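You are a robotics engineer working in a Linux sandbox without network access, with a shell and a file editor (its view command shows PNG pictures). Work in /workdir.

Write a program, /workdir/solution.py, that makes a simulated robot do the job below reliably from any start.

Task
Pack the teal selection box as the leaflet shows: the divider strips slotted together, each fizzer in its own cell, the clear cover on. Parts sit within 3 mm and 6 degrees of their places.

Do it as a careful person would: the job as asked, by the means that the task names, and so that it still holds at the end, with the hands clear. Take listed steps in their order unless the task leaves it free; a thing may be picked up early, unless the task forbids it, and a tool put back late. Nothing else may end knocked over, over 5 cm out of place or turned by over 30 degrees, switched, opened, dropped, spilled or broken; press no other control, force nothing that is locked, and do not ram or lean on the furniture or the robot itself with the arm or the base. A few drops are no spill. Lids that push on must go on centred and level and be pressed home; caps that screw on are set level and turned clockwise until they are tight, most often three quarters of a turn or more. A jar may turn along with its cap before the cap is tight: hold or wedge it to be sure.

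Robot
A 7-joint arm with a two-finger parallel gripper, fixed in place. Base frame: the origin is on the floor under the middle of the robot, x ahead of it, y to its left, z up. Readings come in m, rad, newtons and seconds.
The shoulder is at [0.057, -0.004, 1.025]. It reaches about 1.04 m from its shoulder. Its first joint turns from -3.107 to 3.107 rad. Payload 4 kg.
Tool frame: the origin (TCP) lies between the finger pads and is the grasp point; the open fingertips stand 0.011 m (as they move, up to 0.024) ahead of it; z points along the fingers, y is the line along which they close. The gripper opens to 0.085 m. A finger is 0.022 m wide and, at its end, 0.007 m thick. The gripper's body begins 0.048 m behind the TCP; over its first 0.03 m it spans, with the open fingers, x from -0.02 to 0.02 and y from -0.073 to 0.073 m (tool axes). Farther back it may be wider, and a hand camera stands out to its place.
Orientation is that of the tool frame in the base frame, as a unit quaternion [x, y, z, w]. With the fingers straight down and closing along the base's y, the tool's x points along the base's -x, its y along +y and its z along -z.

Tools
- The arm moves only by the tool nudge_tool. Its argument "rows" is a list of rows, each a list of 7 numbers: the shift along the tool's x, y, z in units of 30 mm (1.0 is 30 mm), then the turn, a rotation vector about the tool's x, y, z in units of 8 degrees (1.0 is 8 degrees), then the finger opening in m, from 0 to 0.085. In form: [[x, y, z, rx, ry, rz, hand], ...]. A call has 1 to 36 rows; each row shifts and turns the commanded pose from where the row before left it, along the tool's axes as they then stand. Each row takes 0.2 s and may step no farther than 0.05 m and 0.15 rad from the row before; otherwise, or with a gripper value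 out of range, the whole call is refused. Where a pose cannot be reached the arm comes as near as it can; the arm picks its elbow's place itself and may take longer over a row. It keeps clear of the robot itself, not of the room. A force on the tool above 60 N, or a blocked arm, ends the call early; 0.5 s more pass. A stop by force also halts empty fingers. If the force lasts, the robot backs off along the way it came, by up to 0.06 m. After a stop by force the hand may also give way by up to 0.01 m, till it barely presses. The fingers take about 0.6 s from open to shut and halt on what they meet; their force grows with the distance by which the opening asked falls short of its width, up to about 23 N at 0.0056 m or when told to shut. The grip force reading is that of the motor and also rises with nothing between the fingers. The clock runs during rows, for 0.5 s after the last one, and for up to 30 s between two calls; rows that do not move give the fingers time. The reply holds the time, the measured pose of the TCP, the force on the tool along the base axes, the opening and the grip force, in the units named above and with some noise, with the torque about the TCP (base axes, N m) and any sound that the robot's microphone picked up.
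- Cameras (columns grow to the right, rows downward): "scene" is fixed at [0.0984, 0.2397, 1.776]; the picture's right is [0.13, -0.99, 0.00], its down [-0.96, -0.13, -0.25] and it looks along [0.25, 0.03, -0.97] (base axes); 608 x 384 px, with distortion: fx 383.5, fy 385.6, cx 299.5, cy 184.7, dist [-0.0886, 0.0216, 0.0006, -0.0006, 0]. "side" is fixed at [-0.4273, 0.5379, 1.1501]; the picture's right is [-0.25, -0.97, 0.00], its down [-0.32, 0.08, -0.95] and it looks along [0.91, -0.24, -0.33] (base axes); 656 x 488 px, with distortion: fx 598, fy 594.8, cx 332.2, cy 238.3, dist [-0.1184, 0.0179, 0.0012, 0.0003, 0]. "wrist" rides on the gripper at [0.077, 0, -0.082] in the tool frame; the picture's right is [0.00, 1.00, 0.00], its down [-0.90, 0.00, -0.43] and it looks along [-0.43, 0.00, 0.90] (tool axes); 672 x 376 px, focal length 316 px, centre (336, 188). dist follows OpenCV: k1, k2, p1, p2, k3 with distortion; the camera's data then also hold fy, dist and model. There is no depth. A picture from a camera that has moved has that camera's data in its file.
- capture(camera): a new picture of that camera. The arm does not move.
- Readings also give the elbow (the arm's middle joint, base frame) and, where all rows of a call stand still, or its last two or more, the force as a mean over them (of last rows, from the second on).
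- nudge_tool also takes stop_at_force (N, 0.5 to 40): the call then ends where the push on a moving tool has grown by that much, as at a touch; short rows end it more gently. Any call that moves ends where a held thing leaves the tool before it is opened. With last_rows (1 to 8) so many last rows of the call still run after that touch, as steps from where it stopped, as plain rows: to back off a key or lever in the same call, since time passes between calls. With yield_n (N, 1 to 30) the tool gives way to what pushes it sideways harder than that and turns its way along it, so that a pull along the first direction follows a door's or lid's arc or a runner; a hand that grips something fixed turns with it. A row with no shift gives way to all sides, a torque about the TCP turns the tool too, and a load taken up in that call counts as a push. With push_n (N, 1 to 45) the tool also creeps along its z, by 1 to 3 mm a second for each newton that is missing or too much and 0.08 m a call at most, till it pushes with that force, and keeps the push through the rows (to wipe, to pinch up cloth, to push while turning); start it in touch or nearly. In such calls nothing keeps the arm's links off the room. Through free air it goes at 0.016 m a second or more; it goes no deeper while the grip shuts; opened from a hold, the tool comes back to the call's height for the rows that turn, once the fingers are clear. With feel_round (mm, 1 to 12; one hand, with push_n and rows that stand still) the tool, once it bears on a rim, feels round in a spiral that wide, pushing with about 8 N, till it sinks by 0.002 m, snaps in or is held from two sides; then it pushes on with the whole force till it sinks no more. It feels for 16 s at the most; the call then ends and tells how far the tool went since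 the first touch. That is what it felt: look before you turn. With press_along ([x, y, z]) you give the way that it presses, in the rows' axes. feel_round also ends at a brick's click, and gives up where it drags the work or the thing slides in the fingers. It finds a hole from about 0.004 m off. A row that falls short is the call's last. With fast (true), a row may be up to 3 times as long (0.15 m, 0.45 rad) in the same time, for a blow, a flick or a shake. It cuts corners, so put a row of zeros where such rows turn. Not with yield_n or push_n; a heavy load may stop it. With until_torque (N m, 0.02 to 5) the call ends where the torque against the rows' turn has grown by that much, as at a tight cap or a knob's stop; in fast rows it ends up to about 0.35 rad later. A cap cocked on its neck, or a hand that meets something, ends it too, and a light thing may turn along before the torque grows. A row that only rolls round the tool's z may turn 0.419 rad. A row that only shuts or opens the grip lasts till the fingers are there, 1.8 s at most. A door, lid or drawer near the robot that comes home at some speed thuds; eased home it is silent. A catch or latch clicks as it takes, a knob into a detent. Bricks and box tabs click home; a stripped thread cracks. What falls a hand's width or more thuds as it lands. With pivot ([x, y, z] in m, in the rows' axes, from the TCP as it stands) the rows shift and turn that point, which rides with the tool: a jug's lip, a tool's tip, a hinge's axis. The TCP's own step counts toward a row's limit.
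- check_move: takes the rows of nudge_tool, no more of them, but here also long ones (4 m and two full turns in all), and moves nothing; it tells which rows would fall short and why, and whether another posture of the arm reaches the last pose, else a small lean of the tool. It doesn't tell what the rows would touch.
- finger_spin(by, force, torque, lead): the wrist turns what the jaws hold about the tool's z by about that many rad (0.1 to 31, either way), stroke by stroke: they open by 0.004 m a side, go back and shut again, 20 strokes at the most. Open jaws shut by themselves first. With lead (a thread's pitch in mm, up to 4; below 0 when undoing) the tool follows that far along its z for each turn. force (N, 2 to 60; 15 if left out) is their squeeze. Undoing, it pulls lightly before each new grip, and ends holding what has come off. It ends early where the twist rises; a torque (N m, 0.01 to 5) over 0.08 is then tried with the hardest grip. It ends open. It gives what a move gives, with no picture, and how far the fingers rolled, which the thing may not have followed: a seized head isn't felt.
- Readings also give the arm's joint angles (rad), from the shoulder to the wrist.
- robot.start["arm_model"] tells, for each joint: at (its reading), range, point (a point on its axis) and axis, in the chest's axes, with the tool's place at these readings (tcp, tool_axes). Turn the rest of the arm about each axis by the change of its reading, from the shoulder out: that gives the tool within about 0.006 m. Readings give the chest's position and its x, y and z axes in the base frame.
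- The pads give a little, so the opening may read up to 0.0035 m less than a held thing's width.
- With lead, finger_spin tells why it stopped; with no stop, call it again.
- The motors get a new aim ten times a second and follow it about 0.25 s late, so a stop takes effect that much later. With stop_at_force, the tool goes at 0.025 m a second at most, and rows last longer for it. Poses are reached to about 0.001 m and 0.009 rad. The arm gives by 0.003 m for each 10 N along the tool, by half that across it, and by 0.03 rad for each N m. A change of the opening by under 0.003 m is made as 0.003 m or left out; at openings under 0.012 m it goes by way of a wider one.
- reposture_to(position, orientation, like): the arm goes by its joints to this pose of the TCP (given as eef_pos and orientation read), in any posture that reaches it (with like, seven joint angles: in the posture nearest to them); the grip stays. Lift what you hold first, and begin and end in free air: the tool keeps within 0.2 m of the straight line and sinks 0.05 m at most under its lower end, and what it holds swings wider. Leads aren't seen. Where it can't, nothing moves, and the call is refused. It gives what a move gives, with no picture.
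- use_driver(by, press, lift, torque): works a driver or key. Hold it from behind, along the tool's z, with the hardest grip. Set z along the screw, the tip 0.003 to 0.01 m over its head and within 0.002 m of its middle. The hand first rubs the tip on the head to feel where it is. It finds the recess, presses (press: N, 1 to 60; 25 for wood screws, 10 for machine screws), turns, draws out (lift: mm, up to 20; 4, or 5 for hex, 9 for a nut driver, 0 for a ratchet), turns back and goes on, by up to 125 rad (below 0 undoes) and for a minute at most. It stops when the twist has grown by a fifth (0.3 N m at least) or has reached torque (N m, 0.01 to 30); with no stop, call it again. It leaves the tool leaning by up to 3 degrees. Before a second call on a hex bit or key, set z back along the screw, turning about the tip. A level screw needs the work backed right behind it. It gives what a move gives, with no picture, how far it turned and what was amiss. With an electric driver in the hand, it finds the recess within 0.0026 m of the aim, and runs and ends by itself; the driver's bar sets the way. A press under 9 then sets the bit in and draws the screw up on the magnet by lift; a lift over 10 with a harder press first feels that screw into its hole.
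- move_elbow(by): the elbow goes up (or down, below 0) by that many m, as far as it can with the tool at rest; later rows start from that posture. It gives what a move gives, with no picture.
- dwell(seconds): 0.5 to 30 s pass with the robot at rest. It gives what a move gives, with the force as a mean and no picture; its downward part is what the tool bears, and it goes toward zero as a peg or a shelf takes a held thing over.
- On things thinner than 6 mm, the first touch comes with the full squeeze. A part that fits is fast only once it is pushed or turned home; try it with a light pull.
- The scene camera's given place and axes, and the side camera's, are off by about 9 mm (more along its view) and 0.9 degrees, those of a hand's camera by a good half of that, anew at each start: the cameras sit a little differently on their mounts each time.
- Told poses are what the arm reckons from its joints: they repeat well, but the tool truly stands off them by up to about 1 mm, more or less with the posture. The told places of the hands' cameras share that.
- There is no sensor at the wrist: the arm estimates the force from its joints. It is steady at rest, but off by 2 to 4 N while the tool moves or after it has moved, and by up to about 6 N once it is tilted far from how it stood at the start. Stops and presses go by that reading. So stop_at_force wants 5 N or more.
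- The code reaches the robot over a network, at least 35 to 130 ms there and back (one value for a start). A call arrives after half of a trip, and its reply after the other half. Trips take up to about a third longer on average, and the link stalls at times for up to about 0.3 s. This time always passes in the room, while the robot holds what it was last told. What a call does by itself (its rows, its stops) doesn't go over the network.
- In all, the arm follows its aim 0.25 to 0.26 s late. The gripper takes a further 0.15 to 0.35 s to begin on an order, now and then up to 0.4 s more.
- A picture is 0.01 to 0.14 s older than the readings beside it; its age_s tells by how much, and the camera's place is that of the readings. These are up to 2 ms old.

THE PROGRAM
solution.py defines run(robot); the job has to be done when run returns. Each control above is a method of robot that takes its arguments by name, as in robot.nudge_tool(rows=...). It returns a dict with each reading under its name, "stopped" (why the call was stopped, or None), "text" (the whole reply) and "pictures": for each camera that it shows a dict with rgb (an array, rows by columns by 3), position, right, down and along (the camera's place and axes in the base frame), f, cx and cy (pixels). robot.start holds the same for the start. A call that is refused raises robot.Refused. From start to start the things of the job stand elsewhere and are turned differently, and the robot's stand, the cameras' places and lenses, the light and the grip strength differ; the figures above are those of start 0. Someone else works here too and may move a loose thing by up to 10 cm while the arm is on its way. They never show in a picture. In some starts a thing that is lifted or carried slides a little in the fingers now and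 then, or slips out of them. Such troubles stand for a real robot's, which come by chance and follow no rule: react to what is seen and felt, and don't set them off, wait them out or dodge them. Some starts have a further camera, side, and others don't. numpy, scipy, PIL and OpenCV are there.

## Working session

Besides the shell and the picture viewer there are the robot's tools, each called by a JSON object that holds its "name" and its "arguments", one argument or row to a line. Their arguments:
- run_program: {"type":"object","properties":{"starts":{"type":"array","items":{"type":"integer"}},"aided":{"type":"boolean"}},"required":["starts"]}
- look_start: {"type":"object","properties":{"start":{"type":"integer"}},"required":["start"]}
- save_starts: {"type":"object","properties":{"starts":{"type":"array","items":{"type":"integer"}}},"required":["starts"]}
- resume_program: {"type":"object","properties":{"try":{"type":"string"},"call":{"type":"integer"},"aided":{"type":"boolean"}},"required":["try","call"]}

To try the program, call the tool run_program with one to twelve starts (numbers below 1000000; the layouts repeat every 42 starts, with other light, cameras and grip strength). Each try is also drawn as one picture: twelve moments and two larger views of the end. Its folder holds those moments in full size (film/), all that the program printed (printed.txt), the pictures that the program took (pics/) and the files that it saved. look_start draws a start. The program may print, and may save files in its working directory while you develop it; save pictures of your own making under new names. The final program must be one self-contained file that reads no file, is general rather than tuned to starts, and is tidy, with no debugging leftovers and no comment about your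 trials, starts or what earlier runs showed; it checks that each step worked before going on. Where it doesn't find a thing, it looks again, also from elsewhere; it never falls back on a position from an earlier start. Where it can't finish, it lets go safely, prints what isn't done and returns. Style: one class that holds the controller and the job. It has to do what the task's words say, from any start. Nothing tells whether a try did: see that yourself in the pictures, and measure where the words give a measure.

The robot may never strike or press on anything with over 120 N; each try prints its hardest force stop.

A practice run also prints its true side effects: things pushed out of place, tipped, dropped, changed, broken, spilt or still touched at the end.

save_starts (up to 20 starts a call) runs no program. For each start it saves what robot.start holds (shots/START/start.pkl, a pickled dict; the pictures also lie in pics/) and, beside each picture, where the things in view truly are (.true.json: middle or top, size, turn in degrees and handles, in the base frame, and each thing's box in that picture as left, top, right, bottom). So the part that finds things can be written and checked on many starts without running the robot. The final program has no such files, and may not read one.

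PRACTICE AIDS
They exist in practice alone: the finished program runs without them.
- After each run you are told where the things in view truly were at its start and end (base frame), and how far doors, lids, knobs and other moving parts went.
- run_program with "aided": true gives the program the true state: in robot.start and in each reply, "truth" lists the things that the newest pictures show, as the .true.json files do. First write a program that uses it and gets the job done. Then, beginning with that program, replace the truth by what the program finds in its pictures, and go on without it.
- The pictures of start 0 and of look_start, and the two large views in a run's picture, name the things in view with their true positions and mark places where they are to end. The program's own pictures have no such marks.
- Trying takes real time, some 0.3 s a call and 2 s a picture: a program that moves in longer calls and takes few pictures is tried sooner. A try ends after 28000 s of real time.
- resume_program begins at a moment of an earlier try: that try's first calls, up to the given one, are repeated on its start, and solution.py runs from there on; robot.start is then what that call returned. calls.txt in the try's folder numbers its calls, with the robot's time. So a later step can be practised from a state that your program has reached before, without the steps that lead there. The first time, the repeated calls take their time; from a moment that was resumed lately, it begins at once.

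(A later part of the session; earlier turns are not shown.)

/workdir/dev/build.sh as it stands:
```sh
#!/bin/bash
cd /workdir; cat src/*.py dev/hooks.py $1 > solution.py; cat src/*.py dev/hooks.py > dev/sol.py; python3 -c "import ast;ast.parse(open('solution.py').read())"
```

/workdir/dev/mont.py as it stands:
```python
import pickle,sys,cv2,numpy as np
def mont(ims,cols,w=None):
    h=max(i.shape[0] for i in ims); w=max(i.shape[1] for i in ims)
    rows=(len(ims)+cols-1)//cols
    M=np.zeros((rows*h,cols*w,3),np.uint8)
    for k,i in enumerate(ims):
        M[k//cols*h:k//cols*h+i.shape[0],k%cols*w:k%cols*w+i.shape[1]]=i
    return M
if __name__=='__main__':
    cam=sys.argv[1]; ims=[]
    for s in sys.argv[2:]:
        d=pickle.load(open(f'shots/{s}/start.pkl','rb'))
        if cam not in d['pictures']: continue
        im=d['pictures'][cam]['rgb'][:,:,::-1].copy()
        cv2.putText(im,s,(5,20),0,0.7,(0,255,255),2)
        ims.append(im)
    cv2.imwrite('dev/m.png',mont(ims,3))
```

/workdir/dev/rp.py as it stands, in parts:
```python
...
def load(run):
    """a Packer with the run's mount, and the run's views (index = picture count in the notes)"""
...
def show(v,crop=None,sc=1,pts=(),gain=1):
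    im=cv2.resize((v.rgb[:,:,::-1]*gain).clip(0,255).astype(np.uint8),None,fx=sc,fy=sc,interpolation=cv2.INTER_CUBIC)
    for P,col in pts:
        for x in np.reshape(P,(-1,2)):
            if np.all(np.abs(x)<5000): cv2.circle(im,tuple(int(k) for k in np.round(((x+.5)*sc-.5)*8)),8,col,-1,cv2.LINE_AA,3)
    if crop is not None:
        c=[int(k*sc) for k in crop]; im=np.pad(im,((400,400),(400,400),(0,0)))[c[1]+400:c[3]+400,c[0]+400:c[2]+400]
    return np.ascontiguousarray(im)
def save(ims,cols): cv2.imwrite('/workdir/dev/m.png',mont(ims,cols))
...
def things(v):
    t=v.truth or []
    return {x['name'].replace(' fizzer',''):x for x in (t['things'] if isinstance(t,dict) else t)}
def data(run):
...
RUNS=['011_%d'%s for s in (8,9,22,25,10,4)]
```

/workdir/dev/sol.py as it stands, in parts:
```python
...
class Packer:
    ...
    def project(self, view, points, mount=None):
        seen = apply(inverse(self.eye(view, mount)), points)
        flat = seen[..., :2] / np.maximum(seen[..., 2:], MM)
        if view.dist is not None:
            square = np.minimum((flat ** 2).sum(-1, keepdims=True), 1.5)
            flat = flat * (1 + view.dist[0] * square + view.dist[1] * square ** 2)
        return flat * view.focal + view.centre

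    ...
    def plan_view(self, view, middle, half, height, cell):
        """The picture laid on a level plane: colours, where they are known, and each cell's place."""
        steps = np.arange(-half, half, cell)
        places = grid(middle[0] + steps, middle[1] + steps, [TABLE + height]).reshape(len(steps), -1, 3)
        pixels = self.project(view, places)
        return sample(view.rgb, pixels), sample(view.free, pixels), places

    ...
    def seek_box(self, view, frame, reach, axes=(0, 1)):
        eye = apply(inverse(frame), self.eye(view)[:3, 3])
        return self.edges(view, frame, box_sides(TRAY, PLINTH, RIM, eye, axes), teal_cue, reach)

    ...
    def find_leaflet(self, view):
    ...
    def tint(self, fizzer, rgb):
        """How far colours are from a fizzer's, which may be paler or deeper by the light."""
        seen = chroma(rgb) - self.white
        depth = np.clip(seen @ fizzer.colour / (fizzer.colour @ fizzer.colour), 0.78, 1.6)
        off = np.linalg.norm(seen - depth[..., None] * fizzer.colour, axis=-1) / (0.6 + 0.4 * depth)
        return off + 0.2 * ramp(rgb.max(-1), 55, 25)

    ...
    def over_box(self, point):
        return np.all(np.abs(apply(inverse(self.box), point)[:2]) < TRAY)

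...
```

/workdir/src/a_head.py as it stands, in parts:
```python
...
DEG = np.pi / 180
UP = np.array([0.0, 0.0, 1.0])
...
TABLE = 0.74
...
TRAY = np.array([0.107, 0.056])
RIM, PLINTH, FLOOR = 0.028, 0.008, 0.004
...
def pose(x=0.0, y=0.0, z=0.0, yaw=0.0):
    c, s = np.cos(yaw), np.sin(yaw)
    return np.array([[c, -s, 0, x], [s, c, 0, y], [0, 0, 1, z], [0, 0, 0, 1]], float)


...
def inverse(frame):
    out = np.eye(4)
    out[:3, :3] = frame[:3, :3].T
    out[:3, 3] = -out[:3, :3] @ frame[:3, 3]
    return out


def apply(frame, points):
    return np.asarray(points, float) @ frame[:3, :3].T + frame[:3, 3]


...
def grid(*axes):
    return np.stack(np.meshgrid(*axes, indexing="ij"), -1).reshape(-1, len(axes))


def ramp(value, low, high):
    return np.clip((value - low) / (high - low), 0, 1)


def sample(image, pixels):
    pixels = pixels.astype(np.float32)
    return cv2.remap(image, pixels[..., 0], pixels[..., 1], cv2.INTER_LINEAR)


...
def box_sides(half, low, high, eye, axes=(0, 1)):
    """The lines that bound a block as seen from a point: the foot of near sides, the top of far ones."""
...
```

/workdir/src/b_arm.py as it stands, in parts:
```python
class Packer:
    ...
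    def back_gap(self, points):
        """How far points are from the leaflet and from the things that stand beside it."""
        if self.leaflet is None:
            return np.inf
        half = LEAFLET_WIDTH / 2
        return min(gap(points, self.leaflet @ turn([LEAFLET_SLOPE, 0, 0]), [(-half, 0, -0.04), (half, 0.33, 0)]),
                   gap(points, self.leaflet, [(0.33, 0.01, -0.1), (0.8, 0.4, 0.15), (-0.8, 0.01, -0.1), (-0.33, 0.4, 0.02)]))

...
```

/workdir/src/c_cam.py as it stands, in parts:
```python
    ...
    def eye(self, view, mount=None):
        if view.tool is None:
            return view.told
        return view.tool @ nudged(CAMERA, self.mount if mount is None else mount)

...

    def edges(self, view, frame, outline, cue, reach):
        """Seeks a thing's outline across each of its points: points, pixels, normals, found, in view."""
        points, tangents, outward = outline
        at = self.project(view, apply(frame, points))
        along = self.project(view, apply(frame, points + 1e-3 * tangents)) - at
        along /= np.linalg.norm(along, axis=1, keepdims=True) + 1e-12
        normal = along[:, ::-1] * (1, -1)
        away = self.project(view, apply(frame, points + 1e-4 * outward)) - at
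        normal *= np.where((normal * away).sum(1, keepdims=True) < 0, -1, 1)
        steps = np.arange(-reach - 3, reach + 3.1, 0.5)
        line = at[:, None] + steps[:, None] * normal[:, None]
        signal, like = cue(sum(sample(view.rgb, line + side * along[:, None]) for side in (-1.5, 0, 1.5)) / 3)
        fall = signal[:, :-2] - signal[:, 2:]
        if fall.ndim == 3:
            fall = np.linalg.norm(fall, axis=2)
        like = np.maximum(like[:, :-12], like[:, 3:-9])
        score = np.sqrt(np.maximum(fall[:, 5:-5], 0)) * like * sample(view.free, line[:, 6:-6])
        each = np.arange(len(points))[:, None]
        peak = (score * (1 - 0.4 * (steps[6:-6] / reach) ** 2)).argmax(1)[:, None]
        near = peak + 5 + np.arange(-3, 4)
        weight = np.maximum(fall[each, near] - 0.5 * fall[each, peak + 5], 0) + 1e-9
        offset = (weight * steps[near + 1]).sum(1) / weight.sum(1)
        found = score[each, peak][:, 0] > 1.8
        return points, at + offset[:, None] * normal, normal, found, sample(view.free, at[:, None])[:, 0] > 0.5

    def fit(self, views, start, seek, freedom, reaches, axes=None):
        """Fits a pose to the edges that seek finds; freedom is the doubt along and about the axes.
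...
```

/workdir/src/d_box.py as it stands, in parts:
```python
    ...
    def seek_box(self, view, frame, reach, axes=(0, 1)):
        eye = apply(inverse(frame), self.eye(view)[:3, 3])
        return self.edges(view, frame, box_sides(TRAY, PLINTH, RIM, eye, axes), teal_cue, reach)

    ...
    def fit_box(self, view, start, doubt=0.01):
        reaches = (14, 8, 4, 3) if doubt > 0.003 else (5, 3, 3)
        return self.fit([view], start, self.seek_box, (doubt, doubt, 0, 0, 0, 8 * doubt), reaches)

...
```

```bash
cd /workdir && cut -c1-210 runs/013_start25/notes.txt | tail -75; grep -c short runs/013_start*/notes.txt
```

```text
eef_pos: [0.3212, 0.6246, 0.8648]
orientation: [0.965, -0.257, 0.053, 0.007]
ft_force: [-1.3, -0.5, 1.8]
moment: [0.16, -0.35, -0.04]
grip_width: 0.0851
finger_force: 0.0
joint angles: [1
37/10 at True -150 [88.71 -174.91] <0.2 0.0 -0.1 | 0.05 0.11 -0.07> 5.91
37/10 swivel 23.41 [75.69 66.41 28.71 29.11 -22.40 90.81 -167.42]
38/10 raised 8.59 [72.31 65.72 13.18 28.59 -8.48 89.73 -171.31] <-0.1 0.2 -0.5 | 0.03 0.07 -0.04> time_s: 65.2
eef_pos: [0.3132, 0.6292, 0.8663]
orientation: [-0.607, 0.794, -0.041, -0.011]
ft_force: [-0.6, -2.2, 0.3]
moment: [0.25, -0.22, 0.03]
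grip_width: 0.0851
finger_force: 0.0
joint angles: [
39/10 swivel -0.62 [47.73 44.98 1.32 75.11 12.78 55.69 -79.93]
40/10 at True 0 [40.34 45.61] <0.3 -1.2 0.1 | 0.07 -0.08 -0.09> 0.24
40/10 swivel -27.89 [-6.82 50.71 -34.49 76.32 22.98 42.69 17.59]
41/10 raised -4.89 [8.31 45.78 -4.81 77.18 -11.80 41.08 42.00] <0.2 -0.6 -0.2 | 0.02 -0.04 0.05> time_s: 73.7
eef_pos: [0.6884, 0.1826, 0.858]
orientation: [0.909, 0.378, 0.16, -0.067]
ft_force: [-1.4, -0.8, 1.8]
moment: [-0.03, -0.25, -0.04]
grip_width: 0.0851
finger_force: 0.0
joint angles: [0.
42/10 at True -70 [91.15 -40.05] <-0.3 0.3 0.0 | -0.20 0.00 -0.06> 16.62
42/10 swivel 11.18 [18.39 69.39 16.39 23.89 -20.51 92.42 -36.50]
43/10 swivel 6.79 [20.51 72.71 13.81 16.10 -10.20 98.72 28.42]
44/10 at True 70 [79.37 92.46] <-0.6 -0.1 0.3 | 0.03 -0.12 -0.07> 0.48
44/10 swivel 7.48 [24.18 63.88 11.52 36.33 -1.72 79.53 96.37]
45/10 at True 150 [83.28 177.78] <-0.1 -1.1 0.2 | -0.17 -0.08 0.05> 5.46
45/10 swivel -10.51 [15.41 64.57 -8.08 31.28 6.88 83.19 175.61]
46/10 swivel -5.56 [17.42 69.90 -0.11 19.08 -1.72 93.11 101.99]
47/10 swivel 2.78 [17.88 61.42 5.90 38.50 -11.57 77.41 31.63]
48/10 swivel 19.75 [31.00 55.98 25.73 54.49 -20.80 62.91 -40.39]
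49/10 raised 12.09 [27.50 55.12 16.39 54.09 -12.09 61.82 -44.81] <-0.2 -0.1 -0.2 | 0.19 -0.11 -0.22> time_s: 94.9
eef_pos: [0.7165, 0.2352, 0.863]
orientation: [0.961, -0.261, 0.088, -0.031]
ft_force: [0.2, -0.5, 0.0]
moment: [0.08, -0.13, -0.03]
grip_width: 0.0851
finger_force: 0.0
joint angles: [0.
50/10 at True -150 [90.02 -132.97] <-0.2 -0.1 -0.7 | 0.16 0.07 0.07> 28.28
50/10 swivel 30.36 [33.12 69.90 35.70 24.41 -18.51 90.41 -125.19]
51/10 raised 28.74 [32.77 69.79 34.38 24.29 -17.19 90.41 -125.48] <-0.3 -0.3 -0.7 | 0.10 0.04 0.04> time_s: 99.8
eef_pos: [0.7142, 0.2434, 0.8625]
orientation: [-0.596, 0.792, -0.121, -0.044]
ft_force: [0.4, -0.8, 0.2]
moment: [0.05, -0.2, 0.01]
grip_width: 0.0851
finger_force: 0.1
joint angles: [0.
52/10 swivel 14.05 [67.78 46.01 21.08 77.18 1.20 52.08 -81.30]
53/10 at True 0 [41.43 -46.38] <-0.0 -0.7 -1.0 | 0.17 -0.03 -0.07> 0.24
53/10 swivel -0.31 [81.30 46.41 1.38 75.40 15.30 42.69 -45.09]
54/10 at True -70 [80.63 -93.55] <0.4 0.1 -0.5 | -0.06 -0.20 -0.05> 0.49
54/10 swivel -0.12 [70.70 65.09 3.21 33.17 -11.80 81.19 -92.48]
55/10 swivel -7.16 [72.82 73.63 0.92 13.98 -2.81 99.41 -27.62]
56/10 at True 70 [85.54 38.35] <-0.0 0.3 -0.5 | 0.16 -0.19 0.12> 0.84
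56/10 swivel -3.95 [75.80 67.21 -0.69 28.48 6.59 86.69 38.27]
57/10 at True 150 [82.98 133.27] <-0.6 0.0 -0.1 | -0.03 0.11 0.10> 0.99
57/10 swivel -27.88 [59.19 67.72 -26.18 30.02 10.20 83.48 125.88]
58/10 raised -16.03 [61.82 66.52 -13.69 30.31 -1.49 83.19 129.32] <-0.5 -0.0 -0.2 | -0.02 0.06 0.06> time_s: 118.4
eef_pos: [0.2874, 0.6623, 0.8624]
orientation: [-0.142, 0.982, 0.067, -0.101]
ft_force: [0.1, 0.1, 0.6]
moment: [-0.07, -0.14, 0.04]
grip_width: 0.0851
finger_force: 0.0
joint angles: [1
59/10 at True -150 [85.42 -179.92] <-0.4 -0.6 0.6 | 0.04 0.12 -0.02> 6.44
runs/013_start1/notes.txt:0
runs/013_start25/notes.txt:0
```

```bash
cd /workdir && for s in 0 1 3 25; do echo == $s; grep " box " runs/012_start$s/notes.txt | awk '{gsub(/[<>]/,""); if ($6*$6+$7*$7>2.0 || $3<0.8) print}'; done; sed -n '/heart/,$p' runs/012_start0/notes.txt | cut -c1-220 | head -40
```

```text
== 0
129/43 box 1.00 [1.00 1.00] 6.3 0.5 0.0 | 0.00 -0.00 0.13
137/45 box 1.00 [1.00 1.00] -6.0 0.1 -0.0 | 0.00 -0.00 -0.05
== 1
== 3
== 25
121/41 fizzer heart fizzer <249.2 479.8 762.4 | 0.14 -0.31 -51.05> 0.88 | true-est [0.80 -0.80 0.60] yaw 0.0 tilt 0/0.3
121/41 misplacement heart fizzer <249.2 479.8 762.4 | 0.14 -0.31 -51.05> <-158.9 -86.2 2.4 | 0.24 -0.23 -7.64> | true-est [0.80 -0.80 0.60] yaw 0.0 tilt 0/0.3
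121/41 grasp 0.77 <249.1 479.8 790.2 | 77.43 162.17 0.21> <0.0 0.0 27.8 | 0.00 180.00 0.00> [0.0331 0.0461]
123/42 before grasp heart fizzer <249.4 479.5 762.4 | 0.14 -0.31 -51.55> 0.96 <0.4 -0.0 -0.0 | -0.00 -0.00 -0.50> | true-est [0.60 -0.50 0.60] yaw 0.6 tilt 0/0.3
125/42 at grasp <-0.5 -0.4 -0.3 | -0.21 0.31 -0.11>
126/42 gripped heart fizzer <249.2 479.4 762.4 | 0.14 -0.31 -51.55> 0.0336 0.0331 23.20 <0.2 0.0 28.3 | -0.17 179.69 0.33> | true-est [0.80 -0.30 0.60] yaw 0.6 tilt 0/0.3
129/43 held heart fizzer <424.5 433.3 825.4 | -0.21 -1.15 -43.82> 0.87 <0.7 -0.2 -1.0 | -0.05 -1.00 -0.62> | true-est [-0.50 -0.30 1.60] yaw 0.8 tilt 0/1.1
129/43 box 1.00 [1.00 1.00] <6.3 0.5 0.0 | 0.00 -0.00 0.13>
131/44 held heart fizzer <428.1 428.3 792.1 | 0.38 1.21 -43.40> 0.88 <0.4 0.1 -0.3 | -0.03 1.45 -0.15> | true-est [-0.10 -0.30 1.90] yaw 1.4 tilt 1/1.2
131/44 box 1.00 [1.00 0.99] <0.6 -0.3 -0.0 | 0.00 -0.00 -0.00>
133/44 placed <-0.1 0.3 -2.9 | 0.11 -0.28 -0.31> <-0.1 0.3 -0.4 | 0.11 -0.28 -0.31>
137/45 box 1.00 [1.00 1.00] <-6.0 0.1 -0.0 | 0.00 -0.00 -0.05>
137/45 check 0.97
137/45 misplacement heart fizzer <429.1 428.2 760.0 | 0.00 -0.00 -44.14> <6.5 -0.4 0.0 | 0.00 0.00 -0.81> | true-est [0.90 -1.20 0.00] yaw 0.1 tilt 0/0.0
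143/48 fits [[1 0.79 0.81] [1 0.79 0.81] [1 0.79 0.81] [1 0.79 0.81] [6 0.75 0.74] [179 0.80 0.72] [179 0.80 0.72]]
143/48 fizzer heart fizzer <429.2 428.7 759.6 | 0.75 -0.21 -44.13> 0.79 | true-est [0.80 -1.70 0.40] yaw 0.1 tilt 0/0.8
143/48 misplacement heart fizzer <429.2 428.7 759.6 | 0.75 -0.21 -44.13> <6.2 0.0 -0.4 | 0.76 0.08 -0.79> | true-est [0.80 -1.70 0.40] yaw 0.1 tilt 0/0.8
143/48 grasp 3.91 <429.0 428.3 791.9 | 67.53 166.63 1.15> <0.0 0.0 32.3 | 0.00 180.00 0.00> [0.0331 0.0461]
145/49 before grasp heart fizzer <429.8 428.3 759.6 | 0.75 -0.21 -44.28> 0.81 <0.6 0.1 -0.0 | 0.00 -0.00 -0.16> | true-est [0.30 -1.30 0.40] yaw 0.3 tilt 0/0.8
147/49 at grasp <-0.0 -0.5 0.5 | 0.10 -0.19 0.13>
148/49 gripped heart fizzer <429.4 428.0 759.6 | 0.75 -0.21 -44.28> 0.0327 0.0331 23.10 <0.2 0.0 32.4 | -0.20 -179.81 0.15> | true-est [0.60 -1.00 0.40] yaw 0.3 tilt 0/0.8
150/49 STOP stopped in row 8: the held thing left the tool; the commanded pose is now the measured one
150/49 short <-0.7 -0.4 -0.7 | -0.35 0.17 -0.03> [0.41 0.99 -0.99 1.31 0.83 1.26 0.96]
151/49 LOST heart fizzer <425.1 432.1 858.1 | 66.56 167.12 0.36>
157/52 fits [[91 0.86 0.86] [91 0.86 0.86] [88 0.84 0.84] [88 0.84 0.84] [88 0.84 0.84] [87 0.72 0.72] [92 0.72 0.72]]
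157/52 fizzer heart fizzer <424.1 431.3 760.7 | -88.50 24.89 -28.69> 0.86 | true-est [0.90 -1.30 -0.70] yaw 1.1 tilt 90/90.7
157/52 misplacement heart fizzer <424.1 431.3 760.7 | -88.50 24.89 -28.69> <0.7 -1.6 0.7 | -90.20 -9.42 5.11> | true-est [0.90 -1.30 -0.70] yaw 1.1 tilt 90/90.7
157/52 grasp 10.82 <427.4 435.5 791.2 | 154.41 81.92 -13.51> <-0.0 -0.4 30.9 | 73.95 77.51 62.77> [0.0366 0.0496]
161/54 before grasp heart fizzer <424.8 432.5 760.7 | -88.47 25.04 -28.84> 0.79 <-0.1 -0.0 1.4 | -0.01 0.19 0.00> | true-est [0.20 -2.50 -0.70] yaw 1.3 tilt 90/90.7
163/54 at grasp <-0.0 -0.2 -0.8 | -0.05 -0.01 -0.20>
164/54 missed 0.0051 0.0366
166/54 short <-1.0 0.2 8.7 | 0.07 -0.61 -0.01> [0.63 1.05 -0.62 1.03 0.53 1.39 -0.20]
172/57 fits [[91 0.86 0.86] [91 0.86 0.86] [87 0.83 0.83] [87 0.83 0.83] [87 0.83 0.82] [92 0.76 0.76] [87 0.76 0.76]]
172/57 fizzer heart fizzer <424.4 431.2 760.7 | -89.11 24.29 -29.53> 0.86 | true-est [0.60 -1.20 -0.70] yaw 0.2 tilt 90/91.0
172/57 misplacement heart fizzer <424.4 431.2 760.7 | -89.11 24.29 -29.53> <1.0 -1.5 0.7 | -90.45 -10.17 4.18> | true-est [0.60 -1.20 -0.70] yaw 0.2 tilt 90/91.0
172/57 grasp 11.06 <427.8 435.3 791.1 | 154.51 81.75 -13.52> <0.0 -0.5 30.9 | 72.87 77.79 62.23> [0.0365 0.0495]
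176/59 before grasp heart fizzer <425.0 432.3 760.7 | -89.10 24.35 -29.59> 0.80 <-0.2 -0.0 1.2 | -0.00 0.07 0.00> | true-est [0.00 -2.30 -0.70] yaw 0.2 tilt 90/91.0
178/59 at grasp <0.2 0.2 -0.4 | -0.05 -0.01 -0.21>
179/59 missed 0.0057 0.0365
181/59 short <-0.8 0.3 8.5 | 0.07 -0.61 -0.01> [0.64 1.04 -0.59 1.03 0.50 1.38 -0.19]
```

```bash
cd /workdir/dev && cat > t10.py <<'E'
from rp import *
p,V=load('012_0'); p.leaflet=None
box=pose(.465,.358,TABLE,-43.3*DEG)
ims=[]
for i in (43,45):
    v=V[i]; T=things(v); b=T['selection box']; box=pose(*b['centre'][:2],TABLE,b['yaw']*DEG)
    pts,px,n,ok,seen=p.seek_box(v,box,14)
    ims.append(show(v,sc=2,gain=1.6,pts=[(p.project(v,apply(box,pts)),(0,255,255)),(px[ok&seen],(0,0,255))]))
save(ims,1)
E
python3 t10.py
```

```text
(no output)
```

View /workdir/dev/m.png

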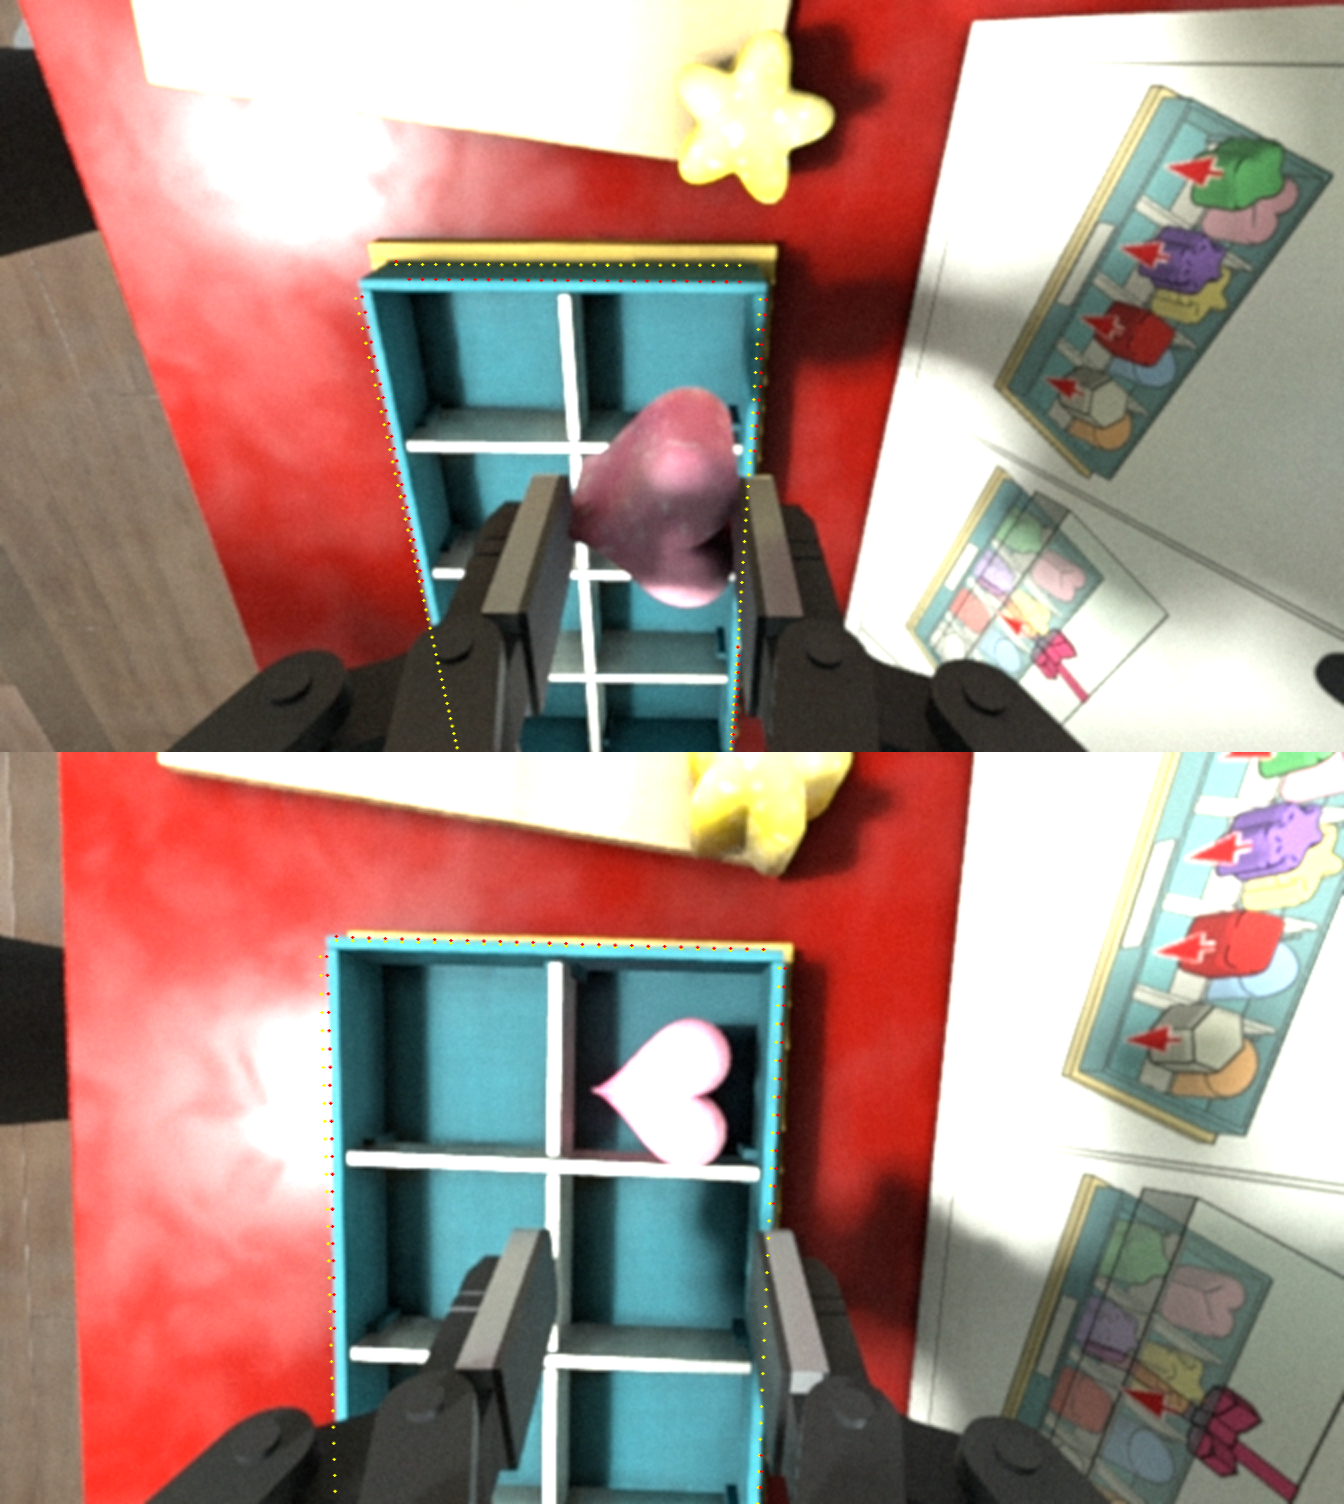

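```bash
cd /workdir && python3 - <<'E'
s=open('src/c_cam.py').read()
s=s.replace("""    def edges(self, view, frame, outline, cue, reach):
        \"\"\"Seeks a thing's outline across each of its points: points, pixels, normals, found, in view.\"\"\"""",
"""    def edges(self, view, frame, outline, cue, reach, unlike=0.0):
        \"\"\"Seeks a thing's outline across each of its points: points, pixels, normals, found, in view.

        The more unlike is asked for, the less an edge counts that has the thing's colour on both sides.\"\"\"""")
s=s.replace("""        like = np.maximum(like[:, :-12], like[:, 3:-9])
""","""        like = np.maximum(like[:, :-12], like[:, 3:-9]) * (1 - unlike * np.minimum(like[:, 12:], like[:, 9:-3]))
""")
open('src/c_cam.py','w').write(s)
s=open('src/d_box.py').read()
s=s.replace("box_sides(TRAY, PLINTH, RIM, eye, axes), teal_cue, reach)","box_sides(TRAY, PLINTH, RIM, eye, axes), teal_cue, reach, 0.7)")
open('src/d_box.py','w').write(s)
E
dev/build.sh; cd dev; cat > t11.py <<'E'
from rp import *
# box fits from a 4 mm wrong start in every aided wrist picture that lists the box
rng=np.random.default_rng(0)
for run in ('012_0','012_1','012_3','012_25'):
    p,V=load(run); E=[]
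    for i,v in enumerate(V):
        if v is None or v.tool is None or i<10: continue
        T=things(v)
        if 'selection box' not in T: continue
        b=T['selection box']; box=pose(*b['centre'][:2],TABLE,b['yaw']*DEG)
        if np.linalg.norm(p.eye(v)[:2,3]-box[:2,3])>0.2: continue
        start=box@pose(*rng.normal(0,.003,2))
        f,share=p.fit_box(v,start)
        shares=[p.fit([v],f,partial(p.seek_box,axes=[a]),np.zeros(6),(3,))[1] for a in (0,1)]
        e=(inverse(box)@f)[:2,3]*1e3
        if share>.4 and min(shares)>.3:
            E.append(e)
            if np.linalg.norm(e)>2: print(run,i,e,share,shares)
    print(run,len(E),np.mean(E,0),np.std(E,0))
E
python3 t11.py
```

```text
012_0 35 [-1.853  0.761] 0.9313610896815612 [np.float64(0.9560302535508665), np.float64(0.9469212153666289)]
012_0 44 [5.561 1.07 ] 0.6460581287167708 [np.float64(0.3333333333333333), np.float64(0.9982113592886328)]
012_0 49 [4.453 0.864] 0.8735632183908046 [np.float64(0.5925925925925926), np.float64(1.0)]
012_0 60 [-2.026  0.311] 0.9977423642080993 [np.float64(1.0), np.float64(0.9962894364960592)]
012_0 61 [-1.982  0.657] 1.0 [np.float64(1.0), np.float64(1.0)]
012_0 54 [-0.994  0.582] [1.224 0.396]
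012_1 18 [0.337 1.169] [0.21 0.21]
012_3 43 [ 4.52  -0.514] 0.7887323943661971 [np.float64(0.4444444444444444), np.float64(1.0)]
012_3 49 [-0.663 -0.735] [0.797 0.32 ]
012_25 95 [-0.493  3.527] 0.5628841414686249 [np.float64(0.3626806172108792), np.float64(0.5875285435693415)]
012_25 113 [0.306 2.013] 0.7550547414059454 [np.float64(0.9563745164611229), np.float64(0.6252999591611403)]
012_25 77 [0.647 0.376] [0.275 0.48 ]
```

```bash
cd /workdir/dev; cat > t12.py <<'E'
from rp import *
p,V=load('012_25'); p.white=np.zeros(2)
p.box=pose(.534,.451,TABLE,-47*DEG); p.find_leaflet(V[2]); print(p.white)
fz=p.fizzers[6]; ims=[]
for i,mid,half in ((103,(.33,.6),.25),(113,(.47,.35),.13),(117,(.395,.45),.13),(120,(.395,.45),.25),(127,(.4,.42),.25),(128,(.4,.4),.13)):
    rgb,free,places=p.plan_view(V[i],mid,half,.024,.002)
    like=ramp(p.tint(fz,cv2.GaussianBlur(rgb,(0,0),.8)),.13,.05)*free
    lg=np.log(cv2.GaussianBlur(rgb,(0,0),.7)+15)
    g=np.sqrt((cv2.Sobel(lg,-1,1,0)**2+cv2.Sobel(lg,-1,0,1)**2).sum(2))/8
    row=[rgb[:,:,::-1],np.dstack([like*255]*3),np.dstack([ramp(g,.02,.12)*255]*3)]
    ims+=[cv2.resize(r.clip(0,255).astype(np.uint8),(250,250)) for r in row]
save(ims,6)
E
python3 t12.py
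```

```text
[ 0.031 -0.105]
```

View /workdir/dev/m.png

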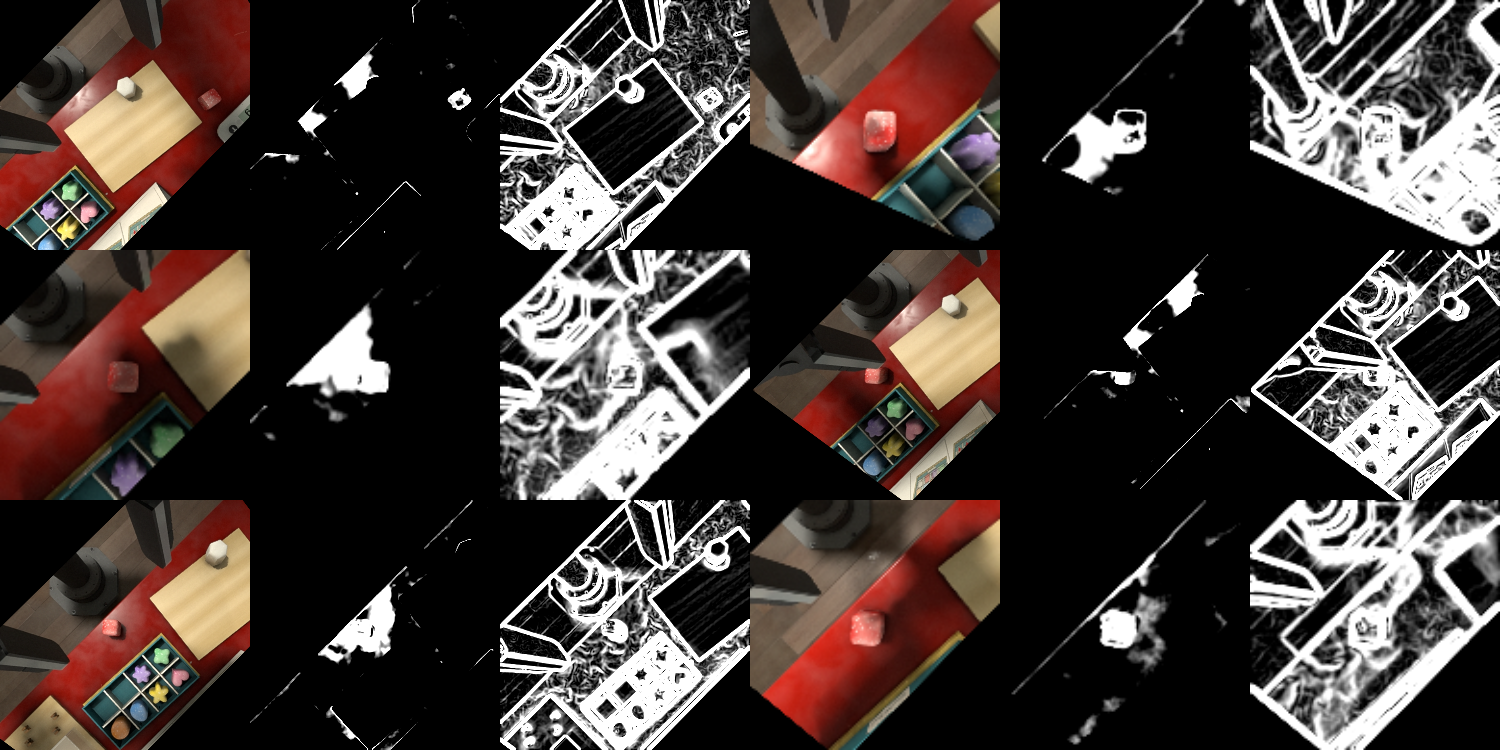

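```bash
cd /workdir/dev; cat > t13.py <<'E'
from rp import *
def enclosed(rgb,lo,hi):
    rgb=cv2.GaussianBlur(rgb,(0,0),0.8)
    light=cv2.blur(rgb.mean(2),(9,9))+20
    slopes=np.stack(np.gradient(rgb,axis=(0,1)),-1)
    offsets=np.moveaxis(np.mgrid[-13:14,-13:14],0,-1); total=0
    for a in np.arange(12)*30*DEG:
        out=np.array([np.cos(a),np.sin(a)])
        edge=ramp(np.linalg.norm(slopes@out,axis=2)/light,lo,hi)
        spoke=(offsets@out>6)&(np.abs(offsets@(out[1],-out[0]))<0.7)
        total=total+cv2.dilate(edge,spoke.astype(np.uint8))/12
    return total
def spots(p,fz,rgb,free,places,enc,w):
    like=ramp(p.tint(fz,cv2.GaussianBlur(rgb,(0,0),0.8)),0.13,0.05)*free
    radius=np.hypot(*np.mgrid[-17:18,-17:18])*0.002
    disc,ring=radius<0.016,(radius>0.026)&(radius<0.034)
    score=cv2.filter2D(like,-1,disc/disc.sum()-w*ring/ring.sum())
    if enc is not None: score=score*cv2.GaussianBlur(enc,(0,0),1)**3
    peaks=(score==cv2.dilate(score,np.ones((17,17))))&(score>0.05)
    return [(s,x) for s,x in sorted(zip(score[peaks],places[peaks]),key=lambda s:-s[0])[:12] if p.back_gap(x[None]-UP*.02)>.004]
variants={'old':(None,1.5),'a':((.04,.10),0.7),'b':((.06,.16),0.7),'c':((.06,.16),0.3),'d':((.08,.2),0.5)}
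R={k:{} for k in variants}
for run in RUNS+['012_0','012_25','012_3','012_1']:
    if run.startswith('011'): p,V,G=data(run)
    else:
        p,V=load(run); b=things(V[2])['selection box']; p.box=pose(*b['centre'][:2],TABLE,b['yaw']*DEG)
    p.find_leaflet(V[2])
    for i,v in enumerate(V):
        if v is None or v.tool is None or i<10 or v.opening<.08 or p.eye(v)[2,2]>-.85: continue
        T=things(v); e=p.eye(v); mid=e[:2,3]+e[:2,2]*(e[2,3]-.76); half=min(.3,(e[2,3]-.76)*.8)
        rgb,free,places=p.plan_view(v,mid,half,.024,.002)
        enc={k:None if a is None else enclosed(rgb,*a) for k,(a,w) in variants.items()}
        for fz in p.fizzers:
            if fz.shape not in T: continue
            c=np.array(T[fz.shape]['centre']); px=p.project(v,c+grid([-.02,.02],[-.02,.02],[0]))
            if np.abs(c[:2]-mid).max()>half-.03 or sample(v.free,px[None]).min()<.5 or p.over_box(c): continue
            for k,(a,w) in variants.items():
                S=spots(p,fz,rgb,free,places,enc[k],w)
                t=max([s for s,x in S if np.linalg.norm(x[:2]-c[:2])<.014]+[0]); f=max([s for s,x in S if np.linalg.norm(x[:2]-c[:2])>.03]+[0])
                R[k].setdefault(fz.shape,[]).append((t,f,run,i))
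for k in R:
    print(k)
    for n,L in R[k].items():
        a=np.array([x[:2] for x in L]); print('  %-8s n=%3d true min %.2f q10 %.2f | false max %.2f q90 %.2f | wrong %d'%(n,len(a),a[:,0].min(),np.quantile(a[:,0],.1),a[:,1].max(),np.quantile(a[:,1],.9),(a[:,1]>=a[:,0]).sum()),[(x[2][4:],x[3]) for x in L if x[1]>=x[0]][:6])
E
time python3 t13.py
```

```text
old
  heart    n= 54 true min 0.70 q10 0.85 | false max 0.44 q90 0.30 | wrong 0 []
  star     n= 57 true min 0.83 q10 0.94 | false max 0.15 q90 0.12 | wrong 0 []
  egg      n= 53 true min 0.81 q10 0.93 | false max 0.00 q90 0.00 | wrong 0 []
  round    n= 49 true min 0.59 q10 0.69 | false max 0.47 q90 0.25 | wrong 0 []
  clover   n= 69 true min 0.76 q10 0.84 | false max 0.00 q90 0.00 | wrong 0 []
  flower   n= 62 true min 0.75 q10 0.89 | false max 0.08 q90 0.00 | wrong 0 []
  square   n= 46 true min 0.00 q10 0.47 | false max 0.91 q90 0.80 | wrong 8 [('22', 19), ('25', 10), ('10', 11), ('10', 17), ('10', 27), ('25', 38)]
  hexagon  n= 48 true min 0.34 q10 0.99 | false max 0.89 q90 0.78 | wrong 1 [('9', 11)]
a
  heart    n= 54 true min 0.00 q10 0.00 | false max inf q90 nan | wrong 54 [('8', 10), ('8', 11), ('8', 12), ('8', 19), ('8', 20), ('8', 26)]
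  star     n= 57 true min 0.00 q10 0.00 | false max inf q90 nan | wrong 57 [('8', 10), ('8', 13), ('8', 14), ('8', 24), ('9', 10), ('9', 13)]
  egg      n= 53 true min 0.00 q10 0.00 | false max inf q90 nan | wrong 53 [('8', 10), ('8', 15), ('8', 16), ('8', 25), ('9', 10), ('9', 11)]
  round    n= 49 true min 0.00 q10 0.00 | false max inf q90 nan | wrong 49 [('8', 10), ('8', 17), ('8', 18), ('8', 25), ('9', 12), ('9', 17)]
  clover   n= 69 true min 0.00 q10 0.00 | false max inf q90 nan | wrong 69 [('8', 10), ('8', 11), ('8', 14), ('8', 18), ('8', 19), ('8', 20)]
  flower   n= 62 true min 0.00 q10 0.00 | false max inf q90 nan | wrong 62 [('8', 10), ('8', 12), ('8', 21), ('8', 22), ('9', 11), ('9', 16)]
  square   n= 46 true min 0.00 q10 0.00 | false max inf q90 nan | wrong 46 [('8', 10), ('8', 13), ('8', 23), ('8', 24), ('9', 10), ('9', 19)]
  hexagon  n= 48 true min 0.00 q10 0.00 | false max inf q90 nan | wrong 48 [('8', 10), ('8', 17), ('8', 18), ('8', 19), ('8', 25), ('8', 26)]
b
  heart    n= 54 true min 0.00 q10 0.00 | false max inf q90 nan | wrong 54 [('8', 10), ('8', 11), ('8', 12), ('8', 19), ('8', 20), ('8', 26)]
  star     n= 57 true min 0.00 q10 0.00 | false max inf q90 nan | wrong 57 [('8', 10), ('8', 13), ('8', 14), ('8', 24), ('9', 10), ('9', 13)]
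  egg      n= 53 true min 0.00 q10 0.00 | false max inf q90 nan | wrong 53 [('8', 10), ('8', 15), ('8', 16), ('8', 25), ('9', 10), ('9', 11)]
  round    n= 49 true min 0.00 q10 0.00 | false max inf q90 nan | wrong 49 [('8', 10), ('8', 17), ('8', 18), ('8', 25), ('9', 12), ('9', 17)]
  clover   n= 69 true min 0.00 q10 0.00 | false max inf q90 nan | wrong 69 [('8', 10), ('8', 11), ('8', 14), ('8', 18), ('8', 19), ('8', 20)]
  flower   n= 62 true min 0.00 q10 0.00 | false max inf q90 nan | wrong 62 [('8', 10), ('8', 12), ('8', 21), ('8', 22), ('9', 11), ('9', 16)]
  square   n= 46 true min 0.00 q10 0.00 | false max inf q90 nan | wrong 46 [('8', 10), ('8', 13), ('8', 23), ('8', 24), ('9', 10), ('9', 19)]
  hexagon  n= 48 true min 0.00 q10 0.00 | false max inf q90 nan | wrong 48 [('8', 10), ('8', 17), ('8', 18), ('8', 19), ('8', 25), ('8', 26)]
c
  heart    n= 54 true min 0.00 q10 0.00 | false max inf q90 nan | wrong 54 [('8', 10), ('8', 11), ('8', 12), ('8', 19), ('8', 20), ('8', 26)]
  star     n= 57 true min 0.00 q10 0.00 | false max inf q90 nan | wrong 57 [('8', 10), ('8', 13), ('8', 14), ('8', 24), ('9', 10), ('9', 13)]
  egg      n= 53 true min 0.00 q10 0.00 | false max inf q90 nan | wrong 53 [('8', 10), ('8', 15), ('8', 16), ('8', 25), ('9', 10), ('9', 11)]
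  round    n= 49 true min 0.00 q10 0.00 | false max inf q90 nan | wrong 49 [('8', 10), ('8', 17), ('8', 18), ('8', 25), ('9', 12), ('9', 17)]
  clover   n= 69 true min 0.00 q10 0.00 | false max inf q90 nan | wrong 69 [('8', 10), ('8', 11), ('8', 14), ('8', 18), ('8', 19), ('8', 20)]
  flower   n= 62 true min 0.00 q10 0.00 | false max inf q90 nan | wrong 62 [('8', 10), ('8', 12), ('8', 21), ('8', 22), ('9', 11), ('9', 16)]
  square   n= 46 true min 0.00 q10 0.00 | false max inf q90 nan | wrong 46 [('8', 10), ('8', 13), ('8', 23), ('8', 24), ('9', 10), ('9', 19)]
  hexagon  n= 48 true min 0.00 q10 0.00 | false max inf q90 nan | wrong 48 [('8', 10), ('8', 17), ('8', 18), ('8', 19), ('8', 25), ('8', 26)]
d
  heart    n= 54 true min 0.00 q10 0.00 | false max inf q90 nan | wrong 54 [('8', 10), ('8', 11), ('8', 12), ('8', 19), ('8', 20), ('8', 26)]
  star     n= 57 true min 0.00 q10 0.00 | false max inf q90 nan | wrong 57 [('8', 10), ('8', 13), ('8', 14), ('8', 24), ('9', 10), ('9', 13)]
  egg      n= 53 true min 0.00 q10 0.00 | false max inf q90 nan | wrong 53 [('8', 10), ('8', 15), ('8', 16), ('8', 25), ('9', 10), ('9', 11)]
  round    n= 49 true min 0.00 q10 0.00 | false max inf q90 nan | wrong 49 [('8', 10), ('8', 17), ('8', 18), ('8', 25), ('9', 12), ('9', 17)]
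  clover   n= 69 true min 0.00 q10 0.00 | false max inf q90 nan | wrong 69 [('8', 10), ('8', 11), ('8', 14), ('8', 18), ('8', 19), ('8', 20)]
  flower   n= 62 true min 0.00 q10 0.00 | false max inf q90 nan | wrong 62 [('8', 10), ('8', 12), ('8', 21), ('8', 22), ('9', 11), ('9', 16)]
  square   n= 46 true min 0.00 q10 0.00 | false max inf q90 nan | wrong 46 [('8', 10), ('8', 13), ('8', 23), ('8', 24), ('9', 10), ('9', 19)]
  hexagon  n= 48 true min 0.00 q10 0.00 | false max inf q90 nan | wrong 48 [('8', 10), ('8', 17), ('8', 18), ('8', 19), ('8', 25), ('8', 26)]/workdir/dev/t13.py:18: RuntimeWarning: overflow encountered in power
  if enc is not None: score=score*cv2.GaussianBlur(enc,(0,0),1)**3
/workdir/dev/t13.py:18: RuntimeWarning: invalid value encountered in multiply
  if enc is not None: score=score*cv2.GaussianBlur(enc,(0,0),1)**3
numpy/lib/_function_base_impl.py:4671: RuntimeWarning: invalid value encountered in subtract
  diff_b_a = subtract(b, a)

real	0m53.294s
user	0m52.582s
sys	0m0.748s
```

```bash
cd /workdir/dev; sed -i 's/spoke.astype(np.uint8))\/12/spoke.astype(np.uint8),borderValue=0)\/12/' t13.py; python3 t13.py | tail -36
```

```text
a
  heart    n= 54 true min 0.30 q10 0.69 | false max 0.30 q90 0.26 | wrong 0 []
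  star     n= 57 true min 0.73 q10 0.76 | false max 0.14 q90 0.11 | wrong 0 []
  egg      n= 53 true min 0.81 q10 0.93 | false max 0.00 q90 0.00 | wrong 0 []
  round    n= 49 true min 0.00 q10 0.66 | false max 0.59 q90 0.14 | wrong 2 [('10', 21), ('4', 20)]
  clover   n= 69 true min 0.72 q10 0.83 | false max 0.00 q90 0.00 | wrong 0 []
  flower   n= 62 true min 0.75 q10 0.89 | false max 0.05 q90 0.00 | wrong 0 []
  square   n= 46 true min 0.00 q10 0.61 | false max 0.68 q90 0.56 | wrong 2 [('10', 17), ('10', 27)]
  hexagon  n= 48 true min 0.31 q10 0.97 | false max 0.85 q90 0.73 | wrong 1 [('9', 11)]
b
  heart    n= 54 true min 0.00 q10 0.30 | false max 0.22 q90 0.19 | wrong 2 [('0', 38), ('3', 39)]
  star     n= 57 true min 0.43 q10 0.49 | false max 0.11 q90 0.09 | wrong 0 []
  egg      n= 53 true min 0.79 q10 0.89 | false max 0.00 q90 0.00 | wrong 0 []
  round    n= 49 true min 0.00 q10 0.25 | false max 0.59 q90 0.25 | wrong 5 [('8', 17), ('10', 21), ('4', 20), ('1', 41), ('1', 46)]
  clover   n= 69 true min 0.31 q10 0.44 | false max 0.00 q90 0.00 | wrong 0 []
  flower   n= 62 true min 0.72 q10 0.76 | false max 0.00 q90 0.00 | wrong 0 []
  square   n= 46 true min 0.45 q10 0.56 | false max 0.54 q90 0.45 | wrong 1 [('10', 27)]
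  hexagon  n= 48 true min 0.18 q10 0.75 | false max 0.76 q90 0.59 | wrong 1 [('9', 11)]
c
  heart    n= 54 true min 0.00 q10 0.30 | false max 0.23 q90 0.20 | wrong 2 [('0', 38), ('3', 39)]
  star     n= 57 true min 0.43 q10 0.50 | false max 0.12 q90 0.10 | wrong 0 []
  egg      n= 53 true min 0.79 q10 0.89 | false max 0.00 q90 0.00 | wrong 0 []
  round    n= 49 true min 0.00 q10 0.13 | false max 0.70 q90 0.39 | wrong 5 [('8', 17), ('10', 21), ('4', 20), ('1', 41), ('1', 46)]
  clover   n= 69 true min 0.31 q10 0.44 | false max 0.00 q90 0.00 | wrong 0 []
  flower   n= 62 true min 0.72 q10 0.76 | false max 0.00 q90 0.00 | wrong 0 []
  square   n= 46 true min 0.49 q10 0.69 | false max 0.58 q90 0.46 | wrong 1 [('10', 27)]
  hexagon  n= 48 true min 0.18 q10 0.75 | false max 0.76 q90 0.64 | wrong 1 [('9', 11)]
d
  heart    n= 54 true min 0.00 q10 0.20 | false max 0.22 q90 0.17 | wrong 5 [('9', 12), ('4', 10), ('0', 38), ('0', 39), ('3', 39)]
  star     n= 57 true min 0.26 q10 0.33 | false max 0.09 q90 0.08 | wrong 0 []
  egg      n= 53 true min 0.53 q10 0.81 | false max 0.00 q90 0.00 | wrong 0 []
  round    n= 49 true min 0.00 q10 0.00 | false max 0.60 q90 0.25 | wrong 8 [('8', 17), ('10', 21), ('4', 20), ('25', 67), ('25', 69), ('1', 41)]
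  clover   n= 69 true min 0.12 q10 0.22 | false max 0.00 q90 0.00 | wrong 0 []
  flower   n= 62 true min 0.39 q10 0.48 | false max 0.00 q90 0.00 | wrong 0 []
  square   n= 46 true min 0.35 q10 0.54 | false max 0.53 q90 0.39 | wrong 0 []
  hexagon  n= 48 true min 0.15 q10 0.48 | false max 0.71 q90 0.54 | wrong 2 [('8', 25), ('9', 11)]
```

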